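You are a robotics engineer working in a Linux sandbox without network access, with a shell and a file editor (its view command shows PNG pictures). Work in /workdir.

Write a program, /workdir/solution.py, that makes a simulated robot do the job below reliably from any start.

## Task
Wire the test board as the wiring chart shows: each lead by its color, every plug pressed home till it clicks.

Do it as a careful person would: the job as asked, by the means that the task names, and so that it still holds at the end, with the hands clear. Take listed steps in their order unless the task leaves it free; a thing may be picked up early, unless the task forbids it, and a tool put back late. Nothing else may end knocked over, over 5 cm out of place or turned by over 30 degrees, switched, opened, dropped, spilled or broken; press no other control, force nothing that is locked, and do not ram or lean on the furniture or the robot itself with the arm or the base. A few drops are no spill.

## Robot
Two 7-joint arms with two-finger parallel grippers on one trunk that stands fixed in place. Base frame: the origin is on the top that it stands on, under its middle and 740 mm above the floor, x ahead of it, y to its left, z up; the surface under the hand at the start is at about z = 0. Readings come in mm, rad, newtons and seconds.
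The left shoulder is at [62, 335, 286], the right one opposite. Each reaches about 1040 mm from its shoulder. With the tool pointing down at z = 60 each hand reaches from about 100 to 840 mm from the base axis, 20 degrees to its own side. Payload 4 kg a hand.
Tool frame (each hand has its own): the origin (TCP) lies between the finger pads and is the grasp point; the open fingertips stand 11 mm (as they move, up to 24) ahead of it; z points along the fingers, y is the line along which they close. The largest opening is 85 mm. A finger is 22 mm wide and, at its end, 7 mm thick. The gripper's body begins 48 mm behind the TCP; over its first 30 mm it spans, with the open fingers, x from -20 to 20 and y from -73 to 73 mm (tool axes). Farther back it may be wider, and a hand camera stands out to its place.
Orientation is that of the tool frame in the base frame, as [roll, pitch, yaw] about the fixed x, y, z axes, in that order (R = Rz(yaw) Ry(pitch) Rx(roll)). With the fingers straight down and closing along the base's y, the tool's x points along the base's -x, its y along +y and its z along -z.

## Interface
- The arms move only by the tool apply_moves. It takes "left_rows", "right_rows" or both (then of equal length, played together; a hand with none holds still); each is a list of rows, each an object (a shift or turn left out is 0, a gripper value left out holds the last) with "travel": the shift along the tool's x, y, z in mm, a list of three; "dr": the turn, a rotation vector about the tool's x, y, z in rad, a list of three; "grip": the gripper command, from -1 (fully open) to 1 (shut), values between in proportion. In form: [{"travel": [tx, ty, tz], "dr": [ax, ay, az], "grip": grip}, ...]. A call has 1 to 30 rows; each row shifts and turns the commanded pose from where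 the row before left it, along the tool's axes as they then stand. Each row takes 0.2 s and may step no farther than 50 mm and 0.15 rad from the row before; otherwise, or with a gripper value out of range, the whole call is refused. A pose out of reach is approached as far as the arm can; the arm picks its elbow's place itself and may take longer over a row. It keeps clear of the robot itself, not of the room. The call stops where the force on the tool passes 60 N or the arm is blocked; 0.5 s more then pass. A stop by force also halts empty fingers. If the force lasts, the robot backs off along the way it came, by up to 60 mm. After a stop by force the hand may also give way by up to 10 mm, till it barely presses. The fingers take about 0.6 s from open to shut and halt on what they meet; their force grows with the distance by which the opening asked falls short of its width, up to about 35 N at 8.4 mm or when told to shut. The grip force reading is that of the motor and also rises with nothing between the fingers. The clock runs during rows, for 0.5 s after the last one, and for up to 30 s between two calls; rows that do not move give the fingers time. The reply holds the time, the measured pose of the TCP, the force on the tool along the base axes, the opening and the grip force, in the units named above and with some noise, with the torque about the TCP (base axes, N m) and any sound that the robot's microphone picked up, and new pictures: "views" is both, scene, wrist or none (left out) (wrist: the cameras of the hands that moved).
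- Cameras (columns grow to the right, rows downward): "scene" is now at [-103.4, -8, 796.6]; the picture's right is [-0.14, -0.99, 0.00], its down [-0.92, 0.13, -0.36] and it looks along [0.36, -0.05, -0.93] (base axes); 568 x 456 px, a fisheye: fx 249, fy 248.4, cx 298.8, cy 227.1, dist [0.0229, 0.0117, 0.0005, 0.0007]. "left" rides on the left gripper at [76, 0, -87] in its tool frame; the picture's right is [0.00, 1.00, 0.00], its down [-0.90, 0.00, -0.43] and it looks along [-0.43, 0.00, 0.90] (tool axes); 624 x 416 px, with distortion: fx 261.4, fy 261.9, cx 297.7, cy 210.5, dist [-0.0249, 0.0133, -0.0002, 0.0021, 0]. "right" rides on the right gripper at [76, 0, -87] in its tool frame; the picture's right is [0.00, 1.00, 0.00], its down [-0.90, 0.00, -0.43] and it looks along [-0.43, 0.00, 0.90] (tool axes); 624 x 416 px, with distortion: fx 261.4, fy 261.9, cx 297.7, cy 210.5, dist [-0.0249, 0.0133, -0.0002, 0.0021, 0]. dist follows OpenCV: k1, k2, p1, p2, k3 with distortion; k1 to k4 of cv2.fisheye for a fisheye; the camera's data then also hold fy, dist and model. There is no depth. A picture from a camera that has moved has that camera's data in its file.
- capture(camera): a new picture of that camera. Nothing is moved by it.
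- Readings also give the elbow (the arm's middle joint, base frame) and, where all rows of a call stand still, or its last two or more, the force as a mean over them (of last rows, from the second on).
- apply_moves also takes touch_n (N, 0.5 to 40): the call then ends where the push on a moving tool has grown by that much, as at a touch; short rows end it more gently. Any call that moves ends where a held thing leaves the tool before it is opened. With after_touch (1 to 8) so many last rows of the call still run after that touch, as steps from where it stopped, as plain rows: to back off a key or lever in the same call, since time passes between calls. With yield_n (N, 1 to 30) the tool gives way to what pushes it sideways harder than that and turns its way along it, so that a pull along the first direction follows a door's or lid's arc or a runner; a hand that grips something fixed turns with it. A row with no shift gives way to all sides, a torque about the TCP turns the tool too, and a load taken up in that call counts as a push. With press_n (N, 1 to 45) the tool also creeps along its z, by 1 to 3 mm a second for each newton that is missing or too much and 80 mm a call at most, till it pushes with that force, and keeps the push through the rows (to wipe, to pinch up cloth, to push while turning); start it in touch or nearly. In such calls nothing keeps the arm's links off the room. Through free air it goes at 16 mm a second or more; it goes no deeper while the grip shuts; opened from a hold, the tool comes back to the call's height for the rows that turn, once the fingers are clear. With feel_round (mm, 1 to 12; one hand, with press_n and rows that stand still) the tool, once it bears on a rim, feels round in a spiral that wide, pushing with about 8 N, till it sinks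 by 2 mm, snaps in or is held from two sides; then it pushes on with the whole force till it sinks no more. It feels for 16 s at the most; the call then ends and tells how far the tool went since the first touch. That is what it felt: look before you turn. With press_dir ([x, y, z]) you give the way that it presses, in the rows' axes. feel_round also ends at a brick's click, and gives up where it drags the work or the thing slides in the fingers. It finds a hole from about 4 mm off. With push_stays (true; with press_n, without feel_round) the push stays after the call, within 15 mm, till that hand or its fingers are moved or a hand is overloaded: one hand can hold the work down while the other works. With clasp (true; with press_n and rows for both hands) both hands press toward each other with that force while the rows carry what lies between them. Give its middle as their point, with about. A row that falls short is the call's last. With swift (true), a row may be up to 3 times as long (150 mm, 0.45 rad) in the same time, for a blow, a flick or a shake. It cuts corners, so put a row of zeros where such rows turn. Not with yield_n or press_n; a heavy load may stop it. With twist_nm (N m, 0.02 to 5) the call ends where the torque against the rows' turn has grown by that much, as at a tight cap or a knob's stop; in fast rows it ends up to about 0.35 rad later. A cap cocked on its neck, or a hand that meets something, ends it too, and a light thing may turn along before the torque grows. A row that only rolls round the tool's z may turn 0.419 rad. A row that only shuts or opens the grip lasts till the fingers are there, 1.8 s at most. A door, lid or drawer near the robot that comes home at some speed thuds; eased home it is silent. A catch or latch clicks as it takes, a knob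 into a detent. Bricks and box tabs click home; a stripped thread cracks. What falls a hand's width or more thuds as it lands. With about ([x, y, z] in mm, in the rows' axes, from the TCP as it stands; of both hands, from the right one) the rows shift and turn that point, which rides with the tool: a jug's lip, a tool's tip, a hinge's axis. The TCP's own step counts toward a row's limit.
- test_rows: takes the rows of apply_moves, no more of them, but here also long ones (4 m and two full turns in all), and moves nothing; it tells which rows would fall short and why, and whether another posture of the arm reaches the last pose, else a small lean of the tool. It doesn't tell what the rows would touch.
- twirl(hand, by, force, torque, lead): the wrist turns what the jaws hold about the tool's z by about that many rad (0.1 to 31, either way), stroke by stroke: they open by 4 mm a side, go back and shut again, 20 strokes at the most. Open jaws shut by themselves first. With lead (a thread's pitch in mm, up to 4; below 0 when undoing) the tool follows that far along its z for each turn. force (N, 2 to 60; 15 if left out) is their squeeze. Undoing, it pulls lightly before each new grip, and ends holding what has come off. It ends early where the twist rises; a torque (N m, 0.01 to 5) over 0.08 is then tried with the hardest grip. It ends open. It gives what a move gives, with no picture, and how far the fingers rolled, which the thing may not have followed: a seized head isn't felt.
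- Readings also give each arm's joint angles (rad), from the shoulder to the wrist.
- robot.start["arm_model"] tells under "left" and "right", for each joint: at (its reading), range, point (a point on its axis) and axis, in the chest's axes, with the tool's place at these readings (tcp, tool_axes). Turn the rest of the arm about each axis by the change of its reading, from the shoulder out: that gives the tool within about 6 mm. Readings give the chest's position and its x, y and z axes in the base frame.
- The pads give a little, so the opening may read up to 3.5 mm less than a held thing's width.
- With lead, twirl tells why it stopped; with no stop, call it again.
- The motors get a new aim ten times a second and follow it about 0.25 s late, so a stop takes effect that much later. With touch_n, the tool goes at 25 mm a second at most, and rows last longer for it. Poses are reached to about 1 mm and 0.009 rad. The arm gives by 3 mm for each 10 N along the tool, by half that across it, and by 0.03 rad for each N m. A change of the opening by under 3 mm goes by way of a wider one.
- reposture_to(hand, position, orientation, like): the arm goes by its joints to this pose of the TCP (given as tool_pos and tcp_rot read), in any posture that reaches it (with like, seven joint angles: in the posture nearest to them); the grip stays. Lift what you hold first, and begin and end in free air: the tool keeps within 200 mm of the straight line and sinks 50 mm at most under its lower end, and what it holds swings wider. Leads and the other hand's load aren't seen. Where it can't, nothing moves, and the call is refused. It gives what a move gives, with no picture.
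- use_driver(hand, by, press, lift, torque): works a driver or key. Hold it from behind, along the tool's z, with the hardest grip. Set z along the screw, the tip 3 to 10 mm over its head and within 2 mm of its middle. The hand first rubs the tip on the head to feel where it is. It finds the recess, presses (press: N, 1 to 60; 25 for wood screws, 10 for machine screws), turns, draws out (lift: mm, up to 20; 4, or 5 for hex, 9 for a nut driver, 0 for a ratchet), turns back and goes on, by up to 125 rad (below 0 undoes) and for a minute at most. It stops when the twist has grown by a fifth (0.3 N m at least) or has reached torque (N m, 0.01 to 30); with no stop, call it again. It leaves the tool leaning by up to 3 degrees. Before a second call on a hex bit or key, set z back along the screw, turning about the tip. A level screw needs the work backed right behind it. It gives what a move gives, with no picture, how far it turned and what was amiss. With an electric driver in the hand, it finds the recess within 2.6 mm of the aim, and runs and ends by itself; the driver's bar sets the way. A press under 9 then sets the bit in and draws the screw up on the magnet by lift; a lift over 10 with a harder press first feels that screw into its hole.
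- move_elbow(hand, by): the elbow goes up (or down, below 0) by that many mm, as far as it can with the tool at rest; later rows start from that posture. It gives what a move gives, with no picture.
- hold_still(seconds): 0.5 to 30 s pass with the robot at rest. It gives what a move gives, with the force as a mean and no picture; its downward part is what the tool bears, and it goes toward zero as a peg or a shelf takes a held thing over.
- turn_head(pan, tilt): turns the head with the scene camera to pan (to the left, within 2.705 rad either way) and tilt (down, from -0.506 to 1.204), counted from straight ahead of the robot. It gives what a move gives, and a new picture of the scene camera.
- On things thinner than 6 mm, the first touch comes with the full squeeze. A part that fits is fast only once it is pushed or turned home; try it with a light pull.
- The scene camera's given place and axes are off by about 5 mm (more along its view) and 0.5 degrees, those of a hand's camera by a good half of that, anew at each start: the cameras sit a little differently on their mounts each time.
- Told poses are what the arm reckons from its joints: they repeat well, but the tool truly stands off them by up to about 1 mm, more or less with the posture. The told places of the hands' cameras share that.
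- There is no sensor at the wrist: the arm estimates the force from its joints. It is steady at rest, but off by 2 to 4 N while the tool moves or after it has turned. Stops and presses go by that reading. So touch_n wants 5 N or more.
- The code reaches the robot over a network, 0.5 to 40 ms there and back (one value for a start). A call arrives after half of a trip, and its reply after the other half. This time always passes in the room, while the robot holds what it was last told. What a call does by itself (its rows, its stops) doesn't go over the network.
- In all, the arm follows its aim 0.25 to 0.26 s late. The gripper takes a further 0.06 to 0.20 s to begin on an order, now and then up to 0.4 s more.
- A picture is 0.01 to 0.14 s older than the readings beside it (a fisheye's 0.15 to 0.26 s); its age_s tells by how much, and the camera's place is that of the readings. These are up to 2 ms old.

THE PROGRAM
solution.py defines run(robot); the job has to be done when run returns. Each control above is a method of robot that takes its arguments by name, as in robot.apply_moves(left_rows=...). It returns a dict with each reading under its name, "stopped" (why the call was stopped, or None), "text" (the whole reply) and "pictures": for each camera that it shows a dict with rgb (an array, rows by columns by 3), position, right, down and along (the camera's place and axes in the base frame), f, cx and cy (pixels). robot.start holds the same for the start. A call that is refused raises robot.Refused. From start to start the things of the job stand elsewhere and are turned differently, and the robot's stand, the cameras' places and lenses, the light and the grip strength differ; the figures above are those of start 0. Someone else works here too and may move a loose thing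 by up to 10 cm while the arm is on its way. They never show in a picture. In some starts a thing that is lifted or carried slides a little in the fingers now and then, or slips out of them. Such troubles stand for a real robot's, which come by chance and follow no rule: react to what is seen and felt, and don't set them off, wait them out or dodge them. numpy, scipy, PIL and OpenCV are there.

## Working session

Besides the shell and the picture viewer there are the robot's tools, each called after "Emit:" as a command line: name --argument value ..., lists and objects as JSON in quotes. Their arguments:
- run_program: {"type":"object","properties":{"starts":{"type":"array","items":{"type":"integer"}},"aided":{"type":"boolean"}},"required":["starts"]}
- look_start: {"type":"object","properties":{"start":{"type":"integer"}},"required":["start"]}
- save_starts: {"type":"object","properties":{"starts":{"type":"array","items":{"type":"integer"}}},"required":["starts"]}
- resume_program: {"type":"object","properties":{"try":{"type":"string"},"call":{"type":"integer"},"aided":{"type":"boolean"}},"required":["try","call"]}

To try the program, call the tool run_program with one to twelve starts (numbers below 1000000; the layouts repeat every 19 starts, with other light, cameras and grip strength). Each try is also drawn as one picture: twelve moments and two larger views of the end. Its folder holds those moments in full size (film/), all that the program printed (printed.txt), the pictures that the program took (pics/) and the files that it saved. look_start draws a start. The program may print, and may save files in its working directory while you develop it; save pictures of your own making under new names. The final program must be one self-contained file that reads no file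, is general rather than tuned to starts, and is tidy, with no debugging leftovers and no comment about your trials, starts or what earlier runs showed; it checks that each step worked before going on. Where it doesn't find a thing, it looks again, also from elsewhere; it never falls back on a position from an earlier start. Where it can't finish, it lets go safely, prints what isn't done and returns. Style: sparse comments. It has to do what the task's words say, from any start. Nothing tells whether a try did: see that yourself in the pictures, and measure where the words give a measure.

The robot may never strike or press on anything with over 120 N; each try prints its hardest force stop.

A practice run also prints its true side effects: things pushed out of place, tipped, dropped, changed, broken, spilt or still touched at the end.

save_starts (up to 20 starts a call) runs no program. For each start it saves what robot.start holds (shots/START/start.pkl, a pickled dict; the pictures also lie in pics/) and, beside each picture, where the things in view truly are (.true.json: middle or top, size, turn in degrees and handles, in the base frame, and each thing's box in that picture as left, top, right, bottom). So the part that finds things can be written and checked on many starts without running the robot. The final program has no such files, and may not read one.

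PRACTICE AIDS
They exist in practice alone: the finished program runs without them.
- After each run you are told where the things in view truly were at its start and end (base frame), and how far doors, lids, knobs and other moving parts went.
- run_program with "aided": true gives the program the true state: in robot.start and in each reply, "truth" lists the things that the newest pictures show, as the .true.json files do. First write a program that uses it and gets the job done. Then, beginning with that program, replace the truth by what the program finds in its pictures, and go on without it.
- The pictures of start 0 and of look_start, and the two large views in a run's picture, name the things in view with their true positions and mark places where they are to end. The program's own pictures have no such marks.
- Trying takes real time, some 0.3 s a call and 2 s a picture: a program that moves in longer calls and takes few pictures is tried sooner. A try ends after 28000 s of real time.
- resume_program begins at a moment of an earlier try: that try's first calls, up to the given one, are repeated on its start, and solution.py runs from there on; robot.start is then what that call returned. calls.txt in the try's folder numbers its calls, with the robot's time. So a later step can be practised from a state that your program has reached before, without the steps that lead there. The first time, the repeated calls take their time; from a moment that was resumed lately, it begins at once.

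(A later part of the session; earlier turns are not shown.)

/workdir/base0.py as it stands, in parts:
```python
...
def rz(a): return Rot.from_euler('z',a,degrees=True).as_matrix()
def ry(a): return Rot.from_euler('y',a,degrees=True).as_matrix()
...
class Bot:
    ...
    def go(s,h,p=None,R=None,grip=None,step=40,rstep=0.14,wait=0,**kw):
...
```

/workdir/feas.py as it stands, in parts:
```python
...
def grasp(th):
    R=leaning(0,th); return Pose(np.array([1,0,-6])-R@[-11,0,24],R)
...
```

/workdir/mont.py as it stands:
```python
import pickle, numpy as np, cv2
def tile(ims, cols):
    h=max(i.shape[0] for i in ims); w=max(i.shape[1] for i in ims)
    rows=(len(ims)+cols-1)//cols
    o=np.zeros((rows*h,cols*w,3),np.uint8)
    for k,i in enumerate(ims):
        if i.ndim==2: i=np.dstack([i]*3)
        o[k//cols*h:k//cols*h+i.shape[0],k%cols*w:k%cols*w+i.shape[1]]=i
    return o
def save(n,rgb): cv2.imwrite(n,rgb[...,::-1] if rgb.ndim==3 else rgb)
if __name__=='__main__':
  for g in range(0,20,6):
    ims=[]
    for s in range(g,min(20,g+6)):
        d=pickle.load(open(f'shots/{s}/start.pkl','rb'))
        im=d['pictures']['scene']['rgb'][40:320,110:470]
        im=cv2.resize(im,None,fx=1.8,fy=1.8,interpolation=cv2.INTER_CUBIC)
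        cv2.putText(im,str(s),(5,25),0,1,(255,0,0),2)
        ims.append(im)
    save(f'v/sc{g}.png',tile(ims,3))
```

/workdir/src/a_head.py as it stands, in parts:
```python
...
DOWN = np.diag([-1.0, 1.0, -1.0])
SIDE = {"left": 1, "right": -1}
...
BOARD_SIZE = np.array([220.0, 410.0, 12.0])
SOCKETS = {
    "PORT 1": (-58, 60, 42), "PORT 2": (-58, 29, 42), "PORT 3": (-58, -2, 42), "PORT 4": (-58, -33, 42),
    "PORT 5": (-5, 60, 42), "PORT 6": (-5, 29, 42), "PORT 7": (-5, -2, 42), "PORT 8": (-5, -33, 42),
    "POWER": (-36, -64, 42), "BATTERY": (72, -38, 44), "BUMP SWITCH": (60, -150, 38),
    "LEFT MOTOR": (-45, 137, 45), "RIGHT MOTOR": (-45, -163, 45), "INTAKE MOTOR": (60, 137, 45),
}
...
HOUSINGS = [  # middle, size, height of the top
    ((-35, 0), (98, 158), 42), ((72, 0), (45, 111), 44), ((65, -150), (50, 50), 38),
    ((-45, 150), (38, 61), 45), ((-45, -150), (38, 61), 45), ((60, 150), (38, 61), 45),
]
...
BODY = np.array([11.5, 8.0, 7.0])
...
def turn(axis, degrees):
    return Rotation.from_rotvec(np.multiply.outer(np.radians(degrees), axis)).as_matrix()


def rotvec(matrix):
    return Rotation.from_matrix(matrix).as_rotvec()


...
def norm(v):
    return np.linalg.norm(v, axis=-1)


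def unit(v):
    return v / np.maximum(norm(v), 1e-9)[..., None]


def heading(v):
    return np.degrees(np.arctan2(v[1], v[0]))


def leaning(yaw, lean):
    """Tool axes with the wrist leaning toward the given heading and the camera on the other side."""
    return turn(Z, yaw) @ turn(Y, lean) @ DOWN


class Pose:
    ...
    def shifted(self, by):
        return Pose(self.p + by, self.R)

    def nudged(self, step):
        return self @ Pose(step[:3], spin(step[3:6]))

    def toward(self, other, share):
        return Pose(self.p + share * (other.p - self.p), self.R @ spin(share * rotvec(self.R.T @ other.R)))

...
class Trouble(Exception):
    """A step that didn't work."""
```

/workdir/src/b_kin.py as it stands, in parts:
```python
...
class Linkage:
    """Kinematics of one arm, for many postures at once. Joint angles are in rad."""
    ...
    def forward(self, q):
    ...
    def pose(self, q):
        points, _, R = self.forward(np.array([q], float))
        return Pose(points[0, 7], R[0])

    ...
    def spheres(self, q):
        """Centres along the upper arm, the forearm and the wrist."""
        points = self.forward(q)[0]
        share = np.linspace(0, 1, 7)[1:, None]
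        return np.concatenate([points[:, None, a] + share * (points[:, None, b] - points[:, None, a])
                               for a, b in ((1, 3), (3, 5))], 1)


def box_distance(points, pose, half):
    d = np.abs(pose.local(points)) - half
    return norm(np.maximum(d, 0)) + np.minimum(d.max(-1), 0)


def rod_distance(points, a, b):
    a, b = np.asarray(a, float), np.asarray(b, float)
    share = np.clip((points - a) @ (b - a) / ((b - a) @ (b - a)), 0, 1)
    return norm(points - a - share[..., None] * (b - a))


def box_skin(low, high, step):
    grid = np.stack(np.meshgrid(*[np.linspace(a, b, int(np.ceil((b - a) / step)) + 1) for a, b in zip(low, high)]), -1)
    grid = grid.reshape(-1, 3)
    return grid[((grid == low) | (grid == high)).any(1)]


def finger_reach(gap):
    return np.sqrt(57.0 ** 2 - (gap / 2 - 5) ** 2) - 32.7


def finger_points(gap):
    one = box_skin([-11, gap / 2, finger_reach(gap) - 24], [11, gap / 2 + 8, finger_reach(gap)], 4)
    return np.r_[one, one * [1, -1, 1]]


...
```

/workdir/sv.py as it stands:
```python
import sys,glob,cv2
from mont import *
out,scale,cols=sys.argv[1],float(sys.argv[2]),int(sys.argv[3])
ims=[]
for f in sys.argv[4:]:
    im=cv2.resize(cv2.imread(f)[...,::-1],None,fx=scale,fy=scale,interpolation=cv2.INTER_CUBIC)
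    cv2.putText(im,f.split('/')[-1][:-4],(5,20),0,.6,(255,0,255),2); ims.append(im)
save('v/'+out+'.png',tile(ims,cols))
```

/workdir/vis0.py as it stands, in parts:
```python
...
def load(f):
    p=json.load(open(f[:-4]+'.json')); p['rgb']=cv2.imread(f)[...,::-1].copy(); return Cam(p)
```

View /workdir/v/a.png

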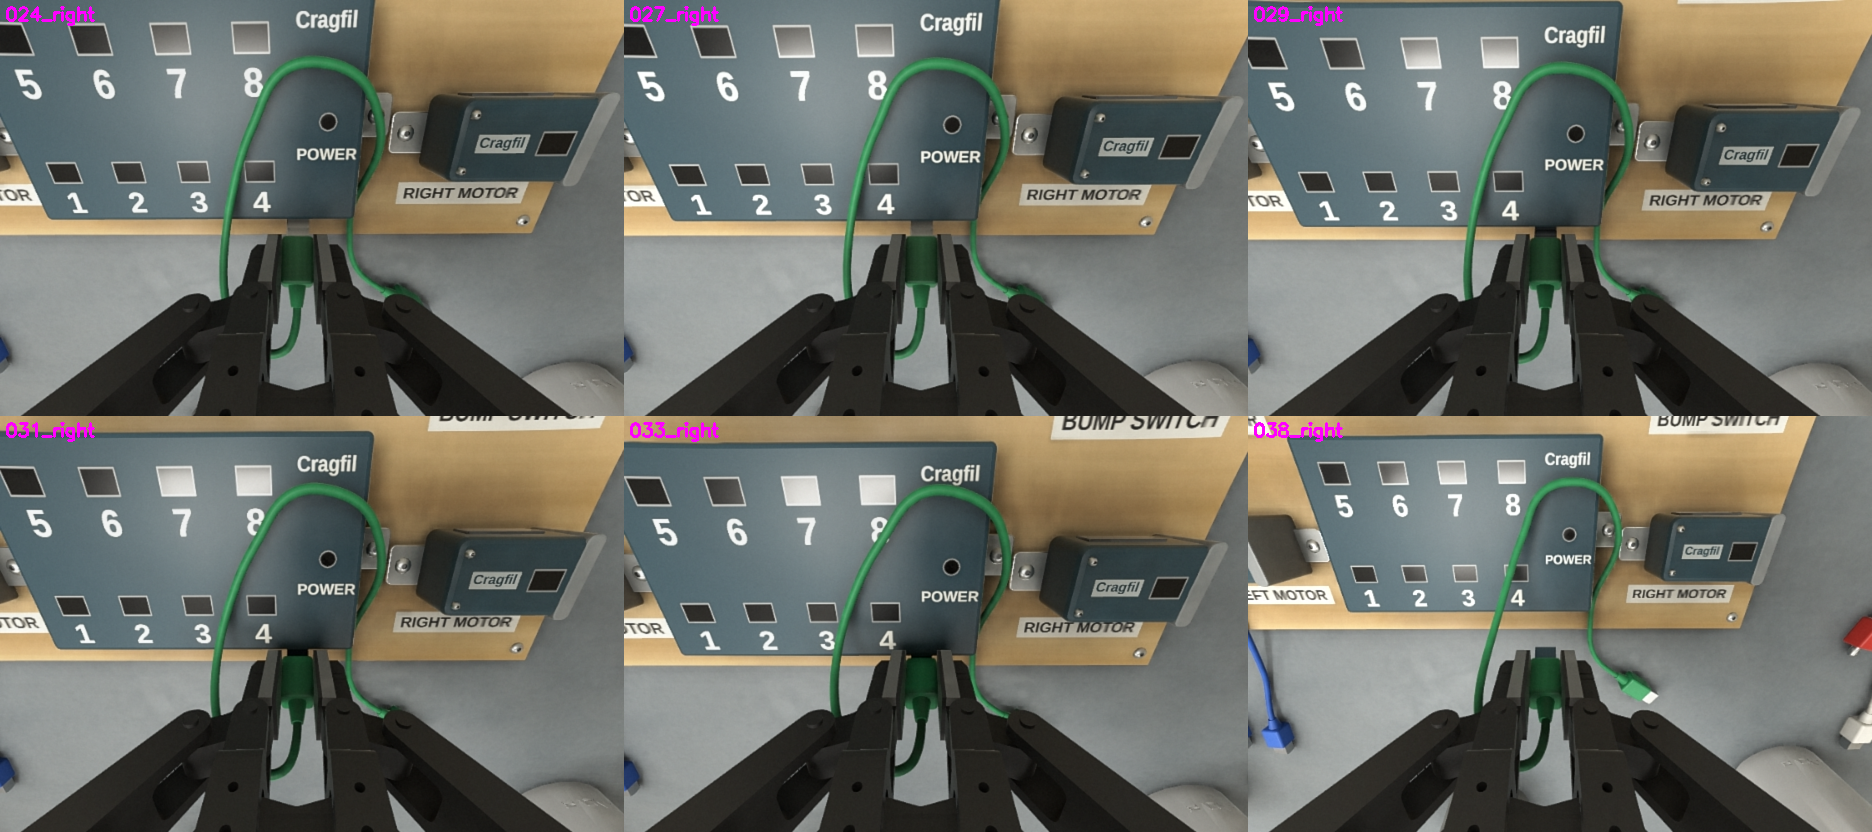

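```bash
cd /workdir; cat src/a_head.py src/b_kin.py base0.py > solution.py; cat >> solution.py <<'E'
def run(robot):
    b=Bot(robot); h='right'
    th=50; tip=np.array([10.6,0,41.5])
    S=np.array([303.2,-21,42])
    import io,contextlib
    for dx,dy,dp,dyaw,feel in [(0,0,0,0,0),(1,0,0,0,0),(-1,0,0,0,0),(2,0,0,0,0),(-2,0,0,0,0),(0,1,0,0,0),(0,-1,0,0,0),(0,2,0,0,0),(0,-2,0,0,0),(0,0,0,4,0),(0,0,5,0,0),(0,0,-5,0,0),(3,0,0,0,1),(-2.5,2.5,0,0,1),(0,0,10,0,0),(0,0,-10,0,0)]:
        R=rz(180+dyaw)@ry(th-90+dp)@DOWN; T=S+[dx,dy,0]-R@tip
        print('TEST',dx,dy,dp,dyaw,feel)
        with contextlib.redirect_stdout(io.StringIO()): b.go(h,T+4*Z,R)
        if feel:
            b.go(h,T-2*Z,step=1,touch_n=5)
            b.go(h,press_n=18,feel_round=4,press_dir=(R.T@-Z).tolist(),wait=3)
        else: b.go(h,T-18*Z,step=1.5,touch_n=15)
        with contextlib.redirect_stdout(io.StringIO()): r=b.go(h,b.cmd[h][0]*[1,1,0]+(T[2]+6)*Z,step=4)
        print('    out',r.get('heard'))
        if dp or feel or dy==-2 or dx==-2:
            r=robot.capture(camera=h); p,Q=b.pose(h)
            for t in r['truth']:
                if t['name']=='green plug' and t['centre'][2]>30: print('    ',np.round((t['centre']-p)@Q,1),t['tilt'])
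    print(' '*2000)
E
head -14 runs/006*/calls.txt | tr '\n' ';'
```

```text
1 2.8 s apply_moves;2 5.1 s apply_moves;3 7.0 s apply_moves;4 7.7 s apply_moves;5 9.5 s apply_moves;6 9.5 s capture;7 10.4 s apply_moves;8 10.5 s capture;9 12.0 s apply_moves;10 13.7 s apply_moves;11 16.7 s apply_moves;12 19.6 s apply_moves;13 19.6 s capture;14 19.7 s capture;
```

Emit:
resume_program --try "006_start0" --call 12 --aided true

```text
start 0: the program ran to its end; ended at 118 s after 58 calls; force stops 0; side effects: wire green lead a is still touched; wire green lead is still touched; picture: runs/008_start0/film.png
truly, at the start (base frame, mm): red lead middle [346.0, -381.0, 3.0]; red plug middle [233.0, -376.0, 7.0], turned -104.0 degrees; yellow lead middle [353.0, 284.0, 3.0]; yellow plug middle [242.0, 256.0, 7.0], turned -65.0 degrees; yellow plug middle [259.0, 217.0, 7.0], turned -65.0 degrees; green lead middle [245.0, -233.0, 3.0]; green plug middle [161.0, -152.0, 7.0], turned -96.0 degrees; green plug middle [157.0, -194.0, 7.0], turned -96.0 degrees; blue lead middle [240.0, 205.0, 9.0]; blue plug middle [133.0, 246.0, 7.0], turned -99.0 degrees; blue plug middle [127.0, 204.0, 7.0], turned -99.0 degrees; white lead middle [248.0, -389.0, 4.0]; wiring chart middle [612.0, -21.0, 133.0], turned -87.0 degrees
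truly, at the end (base frame, mm): red lead middle [346.0, -381.0, 3.0]; red plug middle [233.0, -376.0, 7.0], turned -104.0 degrees; yellow lead middle [353.0, 284.0, 3.0]; yellow plug middle [242.0, 256.0, 7.0], turned -65.0 degrees; yellow plug middle [259.0, 217.0, 7.0], turned -65.0 degrees; green lead middle [317.0, -64.0, 51.0]; green plug middle [307.0, -21.0, 72.0], turned 90.0 degrees; green plug middle [204.0, -151.0, 8.0], turned -37.0 degrees; blue lead middle [240.0, 205.0, 9.0]; blue plug middle [133.0, 246.0, 7.0], turned -99.0 degrees; blue plug middle [127.0, 204.0, 7.0], turned -99.0 degrees; white lead middle [248.0, -389.0, 4.0]; white plug middle [135.0, -380.0, 7.0], turned -86.0 degrees; white plug middle [138.0, -422.0, 7.0], turned -86.0 degrees; wiring chart middle [612.0, -21.0, 133.0], turned -87.0 degrees; lift motor middle [325.0, 430.0, 17.0], turned -86.0 degrees
 on the tool changed by as much as was asked; the commanded pose now lies on the row's li F [0.0, 0.3, 1.8] M [-0.12, -0.07, 0.08] gap 16.1 t 111.2 
    out None
     [-5.1 -0.  23.1] 8
TEST 0 0 -10 0 0
go r [328.2 -21.   58.8] err [-1.3 -0.5 11. ] [-0.002  0.002  0.006] stopped in row 14 (right hand): the force on the tool changed by as much as was asked; the commanded pose now lies on the row's li F [-0.1, -0.1, 1.2] M [0.0, 0.03, 0.08] gap 16.1 t 117.0 
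    out None
     [-5.3  0.2 22.5] 11
```

```bash
cd /workdir; sed 's/stopped in row \([0-9]*\) (right hand): the force on the tool changed.* F /TOUCH F /; s/M \[[^]]*\]//' runs/008*/printed.txt | cut -c1-430 | grep -v '^          '
```

```text
TEST 0 0 0 0 0
go r [321.8 -21.   62.6] err [ 0.4  1.  17.3] [ 0.002  0.    -0.004] TOUCH F [-1.0, -0.2, 0.6]  gap 16.1 t 23.0 
    out None
TEST 1 0 0 0 0
go r [322.8 -21.   62.6] err [-1.8 -0.6  5. ] [ 0.    -0.01   0.007]  F [-4.3, -3.9, 12.5]  gap 16.1 t 28.2 {'heard': 'snap'}
    out pop
TEST -1 0 0 0 0
go r [320.8 -21.   62.6] err [-0.3 -0.8  4.9] [0.001 0.    0.005]  F [-0.7, -1.7, 10.1]  gap 16.1 t 34.3 {'heard': 'snap'}
    out pop
TEST 2 0 0 0 0
go r [323.8 -21.   62.6] err [-2.6 -0.7  5.9] [-0.001 -0.005  0.005]  F [-2.7, -1.0, 10.1]  gap 16.1 t 40.3 
    out None
TEST -2 0 0 0 0
go r [319.8 -21.   62.6] err [ 0.7 -0.6  8.3] [0.    0.005 0.007]  F [2.4, -1.7, 12.8]  gap 16.1 t 46.3 
    out None
     [-5.3 -0.5 22.9] 1
TEST 0 1 0 0 0
go r [321.8 -20.   62.6] err [-1.   0.  17.1] [ 0.001 -0.004  0.005] TOUCH F [-0.4, -0.2, 3.0]  gap 16.1 t 51.8 
    out None
TEST 0 -1 0 0 0
go r [321.8 -22.   62.6] err [-1.   0.2  5.1] [ 0.002 -0.002  0.004]  F [-0.4, -1.7, 14.4]  gap 16.1 t 57.0 {'heard': 'snap'}
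    out pop
TEST 0 2 0 0 0
go r [321.8 -19.   62.6] err [-0.6 -0.5 17.1] [0.001 0.003 0.003] TOUCH F [-0.2, -0.5, 0.1]  gap 16.1 t 62.1 
    out None
TEST 0 -2 0 0 0
go r [321.8 -23.   62.6] err [-1.   1.   4.9] [-0.003 -0.004 -0.005]  F [-0.6, 0.1, 12.6]  gap 16.1 t 67.3 {'heard': 'snap'}
    out pop
     [-5.  -0.2 22.9] 1
TEST 0 0 0 4 0
go r [321.7 -19.7  62.6] err [-0.9 -0.6  8. ] [-0.002 -0.006 -0.   ] TOUCH F [1.2, -0.1, 0.9]  gap 16.1 t 73.5 
    out None
TEST 0 0 5 0 0
go r [318.3 -21.   64.1] err [ 0.3  1.2 17.1] [ 0.003  0.005 -0.007] TOUCH F [-1.1, 0.1, 1.6]  gap 16.1 t 78.3 
    out None
     [-4.9 -0.2 23.2] 5
TEST 0 0 -5 0 0
go r [325.  -21.   60.8] err [-1.5 -0.5  8.9] [-0.001  0.008  0.008] TOUCH F [-2.0, 0.0, 0.7]  gap 16.1 t 83.7 
    out None
     [-4.7 -0.4 22.7] 6
TEST 3 0 0 0 1
go r [324.8 -21.   78.6] err [0.5 0.  0.9] [-0.002 -0.004 -0.004]  F [0.0, 0.9, 0.2]  gap 16.1 t 87.6 
go r [324.8 -21.   78.6] err [ -3.3  -0.8 -11.1] [-0.006 -0.025 -0.005] stopped in row 4 (right hand): it sank and bears again, or is held from two sides; the commanded pose is now the measured one F [-1.6, 1.0, 0.9]  gap 16.1 t 95.0 {'the right tool went since the first touch': [-3.9, -0.6, -11.9], 'heard': 'snap'}
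    out pop
     [-4.9  0.6 22.4] 3
TEST -2.5 2.5 0 0 1
go r [319.3 -18.5  78.6] err [0.5 0.5 1.1] [ 0.002 -0.006 -0.002]  F [-1.5, 0.3, 4.4]  gap 16.1 t 99.0 
go r [319.3 -18.5  78.6] err [  2.2  -4.  -11.1] [ 0.009 -0.012  0.   ] stopped in row 4 (right hand): it sank and bears again, or is held from two sides; the commanded pose is now the measured one F [-1.3, 0.8, 3.0]  gap 16.1 t 105.4 {'the right tool went since the first touch': [1.6, -4.4, -11.9], 'heard': 'snap'}
    out pop
     [-4.9 -0.1 22.4] 3
TEST 0 0 10 0 0
go r [314.8 -21.   65.2] err [ 0.4 -0.5  9.9] [ 0.    -0.012 -0.004] TOUCH F [0.0, 0.3, 1.8]  gap 16.1 t 111.2 
    out None
     [-5.1 -0.  23.1] 8
TEST 0 0 -10 0 0
go r [328.2 -21.   58.8] err [-1.3 -0.5 11. ] [-0.002  0.002  0.006] TOUCH F [-0.1, -0.1, 1.2]  gap 16.1 t 117.0 
    out None
     [-5.3  0.2 22.5] 11
```

```bash
cd /workdir
python3 - <<'E'
s=open('/workdir/src/b_kin.py').read()
s=s[:s.index('def finger_points(gap)')]
s+='''def hand_boxes(gap):
    """Opposite corners of the fingertips (the first two boxes), the linkage and the housing, in the tool frame."""
    tip, half = finger_reach(gap), gap / 2
    one = np.array([[[-11, half, tip - 24], [11, half + 8, tip]],
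                    [[-11, half, tip - 38], [11, half + 14, tip - 24]],
                    [[-14, half - gap / 8, tip - 62], [14, half + 32, tip - 38]],
                    [[-20, 0, -98], [20, max(66, half + 32), min(tip - 62, -44)]]], float)
    both = np.stack([one, np.sort(one * [1, -1, 1], axis=1)], 1).reshape(-1, 2, 3)
    return np.r_[both, [[[-55, -22, -123], [-30, 22, -81]]]]


def finger_points(gap):
    return np.concatenate([box_skin(*box, 4) for box in hand_boxes(gap)[:2]])


def hand_spheres(gap):
    """The hand behind its fingertips, the cameras and the wrist, as centres and radii in the tool frame."""
    skin = np.concatenate([box_skin(*box, 16) for box in hand_boxes(gap)[2:]])
    balls = [(0, 0, z, 46) for z in range(-130, -290, -26)] + [(0, 0, -309, 64), (82, 0, -99, 24), (55, 0, -113, 8)]
    balls = np.array(balls + [(52, y, z, 28) for y in (-28, 0, 28) for z in (-165, -190)], float)
    return np.r_[skin, balls[:, :3]], np.r_[np.zeros(len(skin)), balls[:, 3]]


def trunk_distance(points):
    return np.min([rod_distance(points, (-5, 0, 100), (-110, 0, 790)) - 26, norm(points - (-110, 0, 810)) - 80,
                   box_distance(points, Pose((-25, 0, 95)), (108, 30, 12)),
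                   rod_distance(points, (0, 0, -20), (0, 0, 20)) - 66]
                  + [rod_distance(points, (60, y, 0), (60, y, 286)) - 55 for y in (-330, 330)], 0)


class Room:
    """The obstacles seen so far."""
    CHART = np.array([97.0, 210.0, 265.0])
    CELL, CORNER, CELLS = 4.0, np.array([-100.0, -900.0]), (250, 450)

    def __init__(self):
        self.board = self.chart = None
        self.wall = np.inf
        self.layers = []
        self.seated = {}

    @classmethod
    def grid(cls, z=0.0):
        i, j = np.indices(cls.CELLS)
        return np.stack([cls.CORNER[0] + cls.CELL * i, cls.CORNER[1] + cls.CELL * j, np.full(i.shape, z)], -1)

    @classmethod
    def lookup(cls, plan, points):
        where = np.moveaxis((points[..., :2] - cls.CORNER) / cls.CELL, -1, 0)
        return ndimage.map_coordinates(plan, where, order=1, mode="nearest")

    def add_layer(self, taken, height):
        if taken.any():
            self.layers.append(((ndimage.distance_transform_edt(~taken) - 0.5) * self.CELL, height))

    def socket(self, name):
        return self.board(SOCKETS[name])

    def board_distance(self, points):
        local = self.board.local(points)
        parts = [((0, 0), BOARD_SIZE[:2], BOARD_SIZE[2])] + HOUSINGS
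        return np.min([box_distance(local, Pose((*middle, 0)), (size[0] / 2, size[1] / 2, top))
                       for middle, size, top in parts], 0)

    def chart_distance(self, points):
        x, y, z = np.moveaxis(self.chart.local(points), -1, 0)
        depth, width, height = self.CHART
        return np.max([abs(y) - width, ((abs(x) - depth) * height + z * depth) / np.hypot(depth, height), z - height], 0)

    def distance(self, points):
        """To the nearest thing that stands on the table or behind it."""
        near = [self.wall - points[..., 0]]
        if self.board is None or self.chart is None:
            return np.minimum(near[0], points[..., 2] - self.CHART[2])
        near += [self.board_distance(points), self.chart_distance(points) - 4]
        for plan, height in self.layers:
            aside, above = self.lookup(plan, points), points[..., 2] - height
            near.append(np.where((aside > 0) & (above > 0), np.hypot(aside, above), np.maximum(aside, above)))
        for name in self.seated:
            near.append(box_distance(points, Pose(self.socket(name), self.board.R), (BODY[2], BODY[1], 2 * BODY[0])))
            near.append(rod_distance(points, self.socket(name), self.socket(name) + 38 * Z) - 3)
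        return np.min(near, 0)

    def headroom(self, points):
        """To the space in which leads may lie or arch."""
        over = points[..., 2] - 45
        if self.board is None:
            return over
        return np.minimum(over, box_distance(points, self.board, (*BOARD_SIZE[:2] / 2, 115 if self.seated else 70)))
'''
open('/workdir/src/b_kin.py','w').write(s)
E
cat > src/c_cam.py <<'E'


# ---------------------------------------------------------------- pictures

class View:
    """A picture with its camera. The mount's error is a shift and a turn in the camera's axes."""

    def __init__(self, picture, mount=np.zeros(6)):
        axes = np.array([picture["right"], picture["down"], picture["along"]], float).T
        self.told = Pose(picture["position"], Rotation.from_matrix(axes).as_matrix())
        self.pose = self.told.nudged(mount)
        self.rgb = cv2.GaussianBlur(np.asarray(picture["rgb"], np.float32), (0, 0), 0.6)
        self.focal = np.array([picture["f"], picture.get("fy", picture["f"])], float)
        self.centre = np.array([picture["cx"], picture["cy"]], float)
        self.dist = np.array(picture.get("dist", np.zeros(5)), float)
        self.fisheye = picture.get("model") == "fisheye"
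        self.open = np.ones(self.rgb.shape[:2], np.float32)

    def project(self, points):
        local, d = self.pose.local(points), self.dist
        x, y = np.moveaxis(np.clip(local[..., :2] / np.maximum(local[..., 2:], 1.0), -8, 8), -1, 0)
        r2 = x * x + y * y + 1e-12
        if self.fisheye:
            t = np.arctan(np.sqrt(r2))
            k = t * np.polyval([*d[::-1], 1], t * t) / np.sqrt(r2)
            return np.stack([x * k, y * k], -1) * self.focal + self.centre
        k = np.polyval([d[4], d[1], d[0], 1], np.minimum(r2, 3.0))
        u = x * k + 2 * d[2] * x * y + d[3] * (r2 + 2 * x * x)
        v = y * k + 2 * d[3] * x * y + d[2] * (r2 + 2 * y * y)
        return np.stack([u, v], -1) * self.focal + self.centre

    def rays(self, pixels):
        pixels = np.asarray(pixels, float)
        K = np.array([[self.focal[0], 0, self.centre[0]], [0, self.focal[1], self.centre[1]], [0, 0, 1]])
        flat = (cv2.fisheye if self.fisheye else cv2).undistortPoints(pixels.reshape(-1, 1, 2), K, self.dist)[:, 0]
        return unit(np.c_[flat, np.ones(len(flat))] @ self.pose.R.T).reshape(*pixels.shape[:-1], 3)

    def at_height(self, pixels, z):
        rays = self.rays(pixels)
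        return self.pose.p + rays * (z - self.pose.p[2]) / np.minimum(rays[..., 2:], -1e-3)

    def scale(self, point):
        """Pixels for each mm at a point."""
        return self.focal[0] / max(self.pose.local(point)[2], 1.0)

    def colours(self, points):
        return sample(self.rgb, self.project(points))

    def sees(self, points):
        return sample(self.open, self.project(points)) > 0.99

    def hide(self, points, rim=2):
        """Marks the pixels that the hull of these points covers."""
        points = points[self.pose.local(points)[:, 2] > 5]
        if len(points) > 2:
            hull = cv2.convexHull(np.int32(np.round(self.project(points))))
            cv2.fillConvexPoly(self.open, hull, 0)
            cv2.polylines(self.open, [hull], True, 0, max(1, 2 * rim))

    def hide_rod(self, a, b, radius):
        ball = radius * unit(box_skin((-1, -1, -1), (1, 1, 1), 0.7))
        stops = np.linspace(a, b, 5)
        for start, end in zip(stops, stops[1:]):
            if self.pose.local((start + end) / 2)[2] > radius:
                self.hide(np.r_[start + ball, end + ball])


def sample(image, pixels):
    flat = np.float32(pixels).reshape(-1, 2)
    padded = np.resize(flat, (len(flat) // 512 + 1, 512, 2))
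    values = cv2.remap(image, padded, None, cv2.INTER_LINEAR).reshape(-1, *image.shape[2:])
    return values[:len(flat)].reshape((*np.shape(pixels)[:-1], *image.shape[2:]))


def ramp(values, zero, one):
    return np.clip((values - zero) / (one - zero), 0, 1).astype(np.float32)


def disc(radius):
    r = int(radius)
    return np.uint8(np.hypot(*np.mgrid[-r:r + 1, -r:r + 1]) <= radius)


def wood(rgb):
    r, g, b = np.moveaxis(np.log(rgb + 8), -1, 0)
    return ramp(r - b, 0.25, 0.42) * ramp(g - b, 0.14, 0.26) * ramp(r - g, 0.0, 0.06)


def find_board(view):
    """The board's rough pose, by matching its bare wood."""
    grid = Room.grid(BOARD_SIZE[2])
    plan = np.float32((wood(view.colours(grid)) - 0.4) * view.sees(grid))
    patch = np.stack([*np.mgrid[-66:67, -66:67] * Room.CELL, np.zeros((133, 133))], -1)
    best = (0.0, None)
    for yaw in np.arange(-60, 60, 1.0):
        local = (patch @ turn(Z, yaw))[..., :2]
        beyond = (abs(local) - BOARD_SIZE[:2] / 2).max(-1)
        shape = np.float32(2.0 * (beyond < 0) - (beyond < 20))
        for middle, size, _ in HOUSINGS:
            shape[(abs(local - middle) < np.array(size) / 2).all(-1)] = -1
        _, score, _, (j, i) = cv2.minMaxLoc(cv2.filter2D(plan, -1, shape / abs(shape).sum()))
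        if score > best[0]:
            best = score, Pose(grid[i, j] * (1, 1, 0), turn(Z, yaw))
    return best[1] if best[0] > 0.15 else None
E
cat > src/e_arm.py <<'E'


# ---------------------------------------------------------------- moving

class Link:
    """Passes calls to the robot and keeps its latest readings and all that it has heard."""

    def __init__(self, robot):
        self.robot, self.readings, self.sounds = robot, dict(robot.start), ""

    def call(self, control, **arguments):
        try:
            reply = getattr(self.robot, control)(**arguments)
        except self.robot.Refused as refusal:
            raise Trouble(f"{control} was refused: {refusal}") from None
        self.readings.update(reply)
        self.sounds += f" {reply.get('heard', '')}"
        return reply

    def heard(self, sound):
        return self.sounds.count(sound)


class Arm:
    SWIVELS = np.arange(-60, 76, 7.5)
    WEIGHTS = np.array([1.0, 1.0, 0.6, 0.8, 0.5, 0.6, 0.8])
    SIGHT = unit(np.array([-0.22, 0.0, 1.0]))

    def __init__(self, link, room, hand):
        self.link, self.room, self.hand, self.side = link, room, hand, SIDE[hand]
        self.linkage = Linkage(link.robot.start, hand)
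        self.aim = self.pose
        self.eye = self.pose.local(link.robot.start["pictures"][hand]["position"])
        self.mount = np.zeros(6)
        self.other = None
        self.tether = None

    def reading(self, name):
        return np.array(self.link.readings[f"{self.hand}_{name}"], float)

    @property
    def pose(self):
        return Pose(self.reading("tool_pos"), Rotation.from_euler("xyz", self.reading("tcp_rot")).as_matrix())

    @property
    def q(self):
        return self.reading("joint angles")

    @property
    def gap(self):
        return float(np.clip(self.reading("finger_gap"), 0, 85))

    def rods(self):
        points = self.linkage.forward(self.q[None])[0][0]
        return [(points[1], points[3], 58), (points[3], points[5], 58), (points[5], points[7], 80)]

    def slide(self, goal=None, gap=None, step=30.0, wait=0, **options):
        """Moves in a straight line."""
        start, goal = self.aim, goal or self.aim
        far, angle = start.gap(goal)
        count = int(np.clip(np.ceil(max(far / step, angle / 6)), 1, 30 - wait))
        stops = [start.toward(goal, k / count) for k in range(count + 1)] + [goal] * wait
        rows = [{"travel": a.local(b.p).tolist(), "dr": rotvec(a.R.T @ b.R).round(7).tolist()} for a, b in zip(stops, stops[1:])]
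        if gap is not None:
            rows[0]["grip"] = float(1 - gap / 42.5)
        reply = self.link.call("apply_moves", **{f"{self.hand}_rows": rows}, **options)
        cut_short = reply["stopped"] or "out of reach" in reply["text"] or "press_n" in options
        self.aim = self.pose if cut_short else goal
        return reply

    def reach(self, goal, **options):
        reply = self.slide(goal, **options)
        far, angle = self.pose.gap(goal)
        if far > 6 or angle > 3:
            raise Trouble(f"the {self.hand} hand fell {far:.0f} mm short ({reply['stopped'] or 'out of reach'})")
        return reply

    def look(self, reply=None):
        reply = reply or self.slide(views="wrist")
        view = View(reply["pictures"][self.hand], self.mount)
        for low, high in hand_boxes(self.gap):
            view.hide(self.pose(box_skin(low, high, 200)))
        for rod in self.other.rods() + [((60, y, 0), (60, y, 286), 54) for y in (-330, 330)]:
            view.hide_rod(*rod)
        return view

    def clearances(self, q):
        """For each posture: how far the hand is from things, the arm from things and the robot, the hand above leads."""
        points, _, R = self.linkage.forward(q)
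        centres, radii = hand_spheres(self.gap)
        keep = (radii > 0) | (np.arange(len(radii)) % 5 == 0)
        tips = np.concatenate([box_skin(*box, 200) for box in hand_boxes(self.gap)] + [[(8, 0, 42)]])
        centres, radii = np.r_[centres[keep], tips], np.r_[radii[keep], np.zeros(len(tips))]
        hand = points[:, 7:] + centres @ R.transpose(0, 2, 1)
        return np.stack([(self.room.distance(hand) - radii).min(1),
                         np.minimum(self.limb_clearance(q), (self.robot_distance(hand) - radii).min(1)),
                         (self.room.headroom(hand) - radii).min(1)], 1)

    def robot_distance(self, points):
        return np.min([trunk_distance(points)] + [rod_distance(points, a, b) - r for a, b, r in self.other.rods()], 0)

    def limb_clearance(self, q):
        limbs = self.linkage.spheres(q)[:, 2:]
        return np.minimum(self.room.distance(limbs), self.robot_distance(limbs)).min(1) - 52

    def postures(self, *poses):
        """Postures for the first pose from which the others are reached in straight lines, and how awkward each is."""
        first, good, slack = None, True, np.inf
        for pose in poses:
            q, exists = self.linkage.postures(pose, self.SWIVELS)
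            first = q if first is None else first
            slack = np.minimum(slack, self.linkage.slack(q))
            good = good & exists & (slack > 0.05) & (abs(q - first).max(1) < 1.2) & (q[:, 5] > 0.2) & (q[:, 1] > 0.08)
            if good.any():
                good[good] = self.limb_clearance(q[good]) > 22
            if not good.any():
                break
        strain = ((self.SWIVELS - 12) / 70) ** 2 + 3 * np.maximum(0.25 - slack, 0)
        return first[good], strain[good]

    def hand_clearance(self, pose, gap):
        centres, radii = hand_spheres(gap)
        centres = pose(centres)
        near = np.min([self.room.distance(centres), centres[:, 2], self.robot_distance(centres) - 12], 0)
        return (near - radii).min()

    def effort(self, a, b):
        return norm((np.asarray(a)[..., None, :] - b) * self.WEIGHTS)

    def route(self, goal):
        """Postures to pass through, or None."""
        start = self.q
        ends = np.array([start, goal])
        needed = np.minimum(self.clearances(ends).min(0) - 3, (25, 20, 0))
        tools = self.linkage.forward(ends)[0][:, 7]
        slack = np.inf if self.tether is None else max(norm(tools - self.tether).max() + 15, 240)

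        def free(stops):
            path = np.concatenate([np.linspace(a, b, int(self.effort(a, b)[0] / 0.07) + 3) for a, b in zip(stops, stops[1:])])
            tool = self.linkage.forward(path)[0][:, 7]
            if self.tether is not None and norm(tool - self.tether).max() > slack:
                return False
            return self.linkage.slack(path[1:]).min() > 0 and (self.clearances(path) >= needed).all()

        def like(q, pose):
            options = self.postures(pose)[0]
            return [options[self.effort(q, options).argmin()]] if len(options) else []

        if free([start, goal]):
            return [goal]
        a, b, middle = self.linkage.pose(start), self.linkage.pose(goal), self.linkage.pose(ends.mean(0))
        for rise in (30, 70, 120, 200):
            top = max(a.p[2], b.p[2]) + rise
            between = like(ends.mean(0), Pose((*(a.p + b.p)[:2] / 2, top), middle.R))
            up, down = like(start, Pose((*a.p[:2], top), a.R)), like(goal, Pose((*b.p[:2], top), b.R))
            for stops in (between, up + down, up + between + down):
                if free([start, *stops, goal]):
                    return [*stops, goal]
        dice = np.random.default_rng(0)
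        for spread in np.linspace(0.1, 0.8, 120):
            stop = ends.mean(0) + dice.normal(0, spread, 7)
            if free([start, stop, goal]):
                return [stop, goal]
        return None

    def travel(self, goal, postures=None):
        """Moves through free air, by the joints, to the cheapest of the postures that has a route."""
        options, costs = postures or self.postures(goal)
        problem = "no way is free"
        for k in np.argsort(self.effort(self.q, options) + costs)[:4]:
            try:
                stops = self.route(options[k])
                for stop in stops or []:
                    count = int(self.effort(self.q[:6].tolist() + [stop[6]], stop)[0] / 0.9) + 1
                    for q in np.linspace(self.q, stop, count + 1)[1:]:
                        self.swing(q, goal if np.allclose(q, options[k]) else self.linkage.pose(q))
                if stops:
                    return
            except Trouble as trouble:
                problem = trouble
        raise Trouble(f"the {self.hand} hand can't get to {goal.p.round()}: {problem}")

    def swing(self, q, pose):
        reply = self.link.call("reposture_to", hand=self.hand, position=pose.p.tolist(), like=q.tolist(),
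                               orientation=Rotation.from_matrix(pose.R).as_euler("xyz").tolist())
        arrived = not reply["stopped"] and self.pose.gap(pose)[0] < 8
        self.aim = pose if arrived else self.pose
        if not arrived:
            raise Trouble(reply["stopped"] or "it fell short")

    def viewpoint(self, target, distance, yaw, lean):
        R = leaning(yaw, lean)
        return Pose(target - R @ (distance * self.SIGHT + self.eye), R)

    def go_and_look(self, target, distance, yaw, lean, aside=0.0):
        """Looks at a point from the reachable place that is most like the one asked for."""
        changes = [(farther, swing, tip) for farther in (0, 40, 90, 150) for swing in (0, 25, -25, 55, -55, 90, -90, 135, -135, 180)
                   for tip in (0, 12, -12, 24, -24, 36)]
        for farther, swing, tip in sorted(changes, key=lambda c: c[0] / 50 + abs(c[1]) / 35 + abs(c[2]) / 15):
            goal = self.viewpoint(np.asarray(target, float), distance + farther, yaw + swing, lean + tip)
            goal = goal.shifted(aside * goal.R[:, 1])
            if self.room.headroom(goal(finger_points(self.gap))).min() < 0 or self.hand_clearance(goal, self.gap) < 20:
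                continue
            postures = self.postures(goal)
            if len(postures[0]):
                self.travel(goal, postures)
                return self.look()
        raise Trouble(f"the {self.hand} camera can't be brought to {np.round(target)}")

    def park(self):
        goal = Pose((220, 610 * self.side, 320), leaning(100 * self.side, 0))
        if self.pose.gap(goal)[0] > 10:
            self.travel(goal)
E
cat > collect.py <<'E'

import pickle,time
def run(robot):
    link,room=Link(robot),Room()
    arms={h:Arm(link,room,h) for h in SIDE}
    arms['left'].other,arms['right'].other=arms['right'],arms['left']
    log=[]
    oc=link.call
    def call(c,**a):
        r=oc(c,**a)
        if r.get('pictures'): log.append(r)
        if r['stopped'] or 'leant' in r['text'] or 'out of reach' in r['text']: print(c,r['text'][-400:])
        return r
    link.call=call
    for arm in arms.values():
        p=arm.pose.p
        arm.slide(Pose((min(p[0],400),p[1],max(p[2],345)),arm.pose.R),gap=30)
        arm.park()
    v=View(link.call('turn_head',pan=0.0,tilt=1.0)['pictures']['scene'])
    room.board=find_board(v); print(room.board.p,heading(room.board.R[:,0]),link.readings['clock'])
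    t=[t for t in log[-1]['truth'] if t['name']=='wiring chart'][0]
    room.chart=Pose(t['centre'][:2]+[0],turn(Z,t['yaw']+90)); room.wall=room.board.p[0]+365
    for arm in arms.values():
        s=arm.side; B=room.board
        arm.look()
        L=[((250,390*s,0),400,40*s,10),(B((30,330*s,0)),400,20*s,0),(B((-20,50*s,30)),300,10*s,10),(B((-20,30*s,30)),230,0,-12),(B((-20,30*s,30)),220,90*s,20),(B((-30,30*s,30)),230,170*s,10)]
        if s>0: L.append((room.chart((-55,0,115)),280,180,30))
        for a in L:
            t=time.process_time()
            try: arm.go_and_look(*a)
            except Trouble as e: print(e)
            print(arm.hand,arm.pose.p,arm.q,link.readings['clock'],round(time.process_time()-t,1))
        arm.park()
    pickle.dump((dict(robot.start),log),open('log.pkl','wb'))
    print(' '*2000)
E
cat src/a_head.py src/b_kin.py src/c_cam.py src/e_arm.py collect.py > solution.py
cat > t1.py <<'E'
from solution import *
for s in range(20):
    st=pickle.load(open(f'shots/{s}/start.pkl','rb')); b=find_board(View(st['pictures']['scene'])); print(s,b and (b.p,heading(b.R[:,0])),st['left_joint angles'][6],st['right_joint angles'][6])
E
time python3 t1.py
```

```text
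0 (array([360., -20.,   0.]), np.float64(0.0)) 2.477 -2.625
1 (array([364.,  -8.,   0.]), np.float64(0.0)) 2.424 2.334
2 (array([364., -28.,   0.]), np.float64(0.0)) 2.445 -2.47
3 (array([356., -20.,   0.]), np.float64(1.0)) 2.447 2.532
4 (array([364.,  80.,   0.]), np.float64(0.0)) 2.513 2.503
5 (array([360.,  80.,   0.]), np.float64(-1.0)) 2.384 2.508
6 (array([260., -72.,   0.]), np.float64(1.0)) 2.463 -2.347
7 (array([360., -20.,   0.]), np.float64(0.0)) 2.459 2.442
8 (array([352.,  80.,   0.]), np.float64(-1.0)) 2.478 2.485
9 (array([316., -72.,   0.]), np.float64(0.0)) 2.456 -2.412
10 (array([360.,  80.,   0.]), np.float64(0.0)) 2.588 2.475
11 (array([360.,  24.,   0.]), np.float64(-1.0)) 2.515 2.36
12 (array([364.,  84.,   0.]), np.float64(0.0)) 2.499 2.468
13 (array([364.,  76.,   0.]), np.float64(0.0)) 2.512 2.487
14 (array([356., -24.,   0.]), np.float64(-1.0)) 2.456 2.634
15 (array([352.,  84.,   0.]), np.float64(0.0)) 2.459 2.433
16 (array([364.,  80.,   0.]), np.float64(0.0)) 2.524 2.498
17 (array([360.,  84.,   0.]), np.float64(0.0)) 2.564 2.559
18 (array([356.,  88.,   0.]), np.float64(0.0)) 2.196 2.522
19 (array([364.,  -8.,   0.]), np.float64(0.0)) 2.423 2.349
real	0m22.088s
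user	0m20.808s
sys	0m0.346s
```

Emit:
run_program --starts '[6,10]' --aided true

```text
start 6: the program crashed; ended at 15 s after 7 calls; force stops 0; side effects: none; picture: runs/009_start6/film.png
truly, at the start (base frame, mm): red lead middle [349.0, -417.0, 3.0]; red plug middle [238.0, -395.0, 7.0], turned -91.0 degrees; red plug middle [237.0, -437.0, 7.0], turned -91.0 degrees; yellow lead middle [339.0, 167.0, 3.0]; yellow plug middle [230.0, 198.0, 7.0], turned -98.0 degrees; yellow plug middle [224.0, 157.0, 7.0], turned -98.0 degrees; green lead middle [148.0, -285.0, 3.0]; green plug middle [125.0, -171.0, 7.0], turned -128.0 degrees; green plug middle [99.0, -204.0, 7.0], turned -128.0 degrees; blue lead middle [155.0, 201.0, 3.0]; blue plug middle [57.0, 201.0, 7.0], turned -105.0 degrees; blue plug middle [46.0, 161.0, 7.0], turned -105.0 degrees; white lead middle [189.0, -462.0, 3.0]; wiring chart middle [517.0, -125.0, 133.0], turned -90.0 degrees
truly, at the end (base frame, mm): red lead middle [349.0, -417.0, 3.0]; red plug middle [238.0, -395.0, 7.0], turned -91.0 degrees; red plug middle [237.0, -437.0, 7.0], turned -91.0 degrees; yellow lead middle [339.0, 167.0, 3.0]; yellow plug middle [230.0, 198.0, 7.0], turned -98.0 degrees; yellow plug middle [224.0, 157.0, 7.0], turned -98.0 degrees; green lead middle [148.0, -285.0, 3.0]; green plug middle [125.0, -171.0, 7.0], turned -128.0 degrees; green plug middle [99.0, -204.0, 7.0], turned -128.0 degrees; blue lead middle [155.0, 201.0, 3.0]; blue plug middle [57.0, 201.0, 7.0], turned -105.0 degrees; blue plug middle [46.0, 161.0, 7.0], turned -105.0 degrees; white lead middle [189.0, -462.0, 3.0]; white plug middle [72.0, -460.0, 7.0], turned -58.0 degrees; white plug middle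 [94.0, -495.0, 7.0], turned -58.0 degrees; brass pinion middle [220.0, 510.0, 12.0], turned 29.0 degrees
[268. -76.   0.] 1.0 14.7
Traceback (most recent call last):
  File "solution.py", line 614, in run
    t=[t for t in log[-1]['truth'] if t['name']=='wiring chart'][0]
      ~~~~~~~~~~~~~~~~~~~~~~~~~~~~~~~~~~~~~~~~~~~~~~~~~~~~~~~~~~^^^
IndexError: list index out of range

start 10: the program crashed; ended at 18 s after 7 calls; force stops 0; side effects: none; picture: runs/009_start10/film.png
truly, at the start (base frame, mm): red lead middle [449.0, -257.0, 3.0]; red plug middle [336.0, -253.0, 7.0], turned -81.0 degrees; red plug middle [342.0, -294.0, 7.0], turned -81.0 degrees; yellow lead middle [263.0, 305.0, 3.0]; yellow plug middle [163.0, 339.0, 7.0], turned -116.0 degrees; yellow plug middle [145.0, 301.0, 7.0], turned -116.0 degrees; green lead middle [463.0, -141.0, 3.0]; green plug middle [345.0, -145.0, 7.0], turned -60.0 degrees; green plug middle [366.0, -182.0, 7.0], turned -60.0 degrees; blue lead middle [427.0, 482.0, 3.0]; blue plug middle [315.0, 459.0, 7.0], turned -68.0 degrees; blue plug middle [331.0, 420.0, 7.0], turned -68.0 degrees; white lead middle [247.0, -256.0, 3.0]; white plug middle [137.0, -217.0, 7.0], turned -89.0 degrees; white plug middle [138.0, -259.0, 7.0], turned -89.0 degrees; wiring chart middle [587.0, 156.0, 133.0], turned -94.0 degrees
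truly, at the end (base frame, mm): red lead middle [449.0, -257.0, 3.0]; red plug middle [342.0, -294.0, 7.0], turned -81.0 degrees; yellow lead middle [263.0, 305.0, 3.0]; yellow plug middle [163.0, 339.0, 7.0], turned -116.0 degrees; yellow plug middle [145.0, 301.0, 7.0], turned -116.0 degrees; green lead middle [463.0, -141.0, 3.0]; green plug middle [345.0, -145.0, 7.0], turned -60.0 degrees; green plug middle [366.0, -182.0, 7.0], turned -60.0 degrees; blue lead middle [427.0, 482.0, 3.0]; blue plug middle [315.0, 459.0, 7.0], turned -68.0 degrees; blue plug middle [331.0, 420.0, 7.0], turned -68.0 degrees; white lead middle [247.0, -256.0, 3.0]; white plug middle [137.0, -217.0, 7.0], turned -89.0 degrees; white plug middle [138.0, -259.0, 7.0], turned -89.0 degrees; red gear middle [240.0, 555.0, 6.0], turned 97.0 degrees; black pinion middle [320.0, 600.0, 6.0], turned 80.0 degrees
[360.  80.   0.] 0.0 17.6
Traceback (most recent call last):
  File "solution.py", line 614, in run
    t=[t for t in log[-1]['truth'] if t['name']=='wiring chart'][0]
      ~~~~~~~~~~~~~~~~~~~~~~~~~~~~~~~~~~~~~~~~~~~~~~~~~~~~~~~~~~^^^
IndexError: list index out of range
```

```bash
cd /workdir; cat runs/009*/printed.txt runs/010*/printed.txt | cut -c1-250 | grep -v '^      '; ls -la --time-style=full-iso runs/009*/log.pkl runs/010*/log.pkl;  python3 sv.py a 0.75 4 $(ls runs/009*/pics/*.png | tail -n +4)
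```

```text
[360.  80.   0.] 0.0 17.6
Traceback (most recent call last):
  File "solution.py", line 614, in run
    t=[t for t in log[-1]['truth'] if t['name']=='wiring chart'][0]
IndexError: list index out of range
[268. -76.   0.] 1.0 14.7
Traceback (most recent call last):
  File "solution.py", line 614, in run
    t=[t for t in log[-1]['truth'] if t['name']=='wiring chart'][0]
IndexError: list index out of rangecat: 'runs/010*/printed.txt': No such file or directory
ls: cannot access 'runs/009*/log.pkl': No such file or directory
ls: cannot access 'runs/010*/log.pkl': No such file or directory
```

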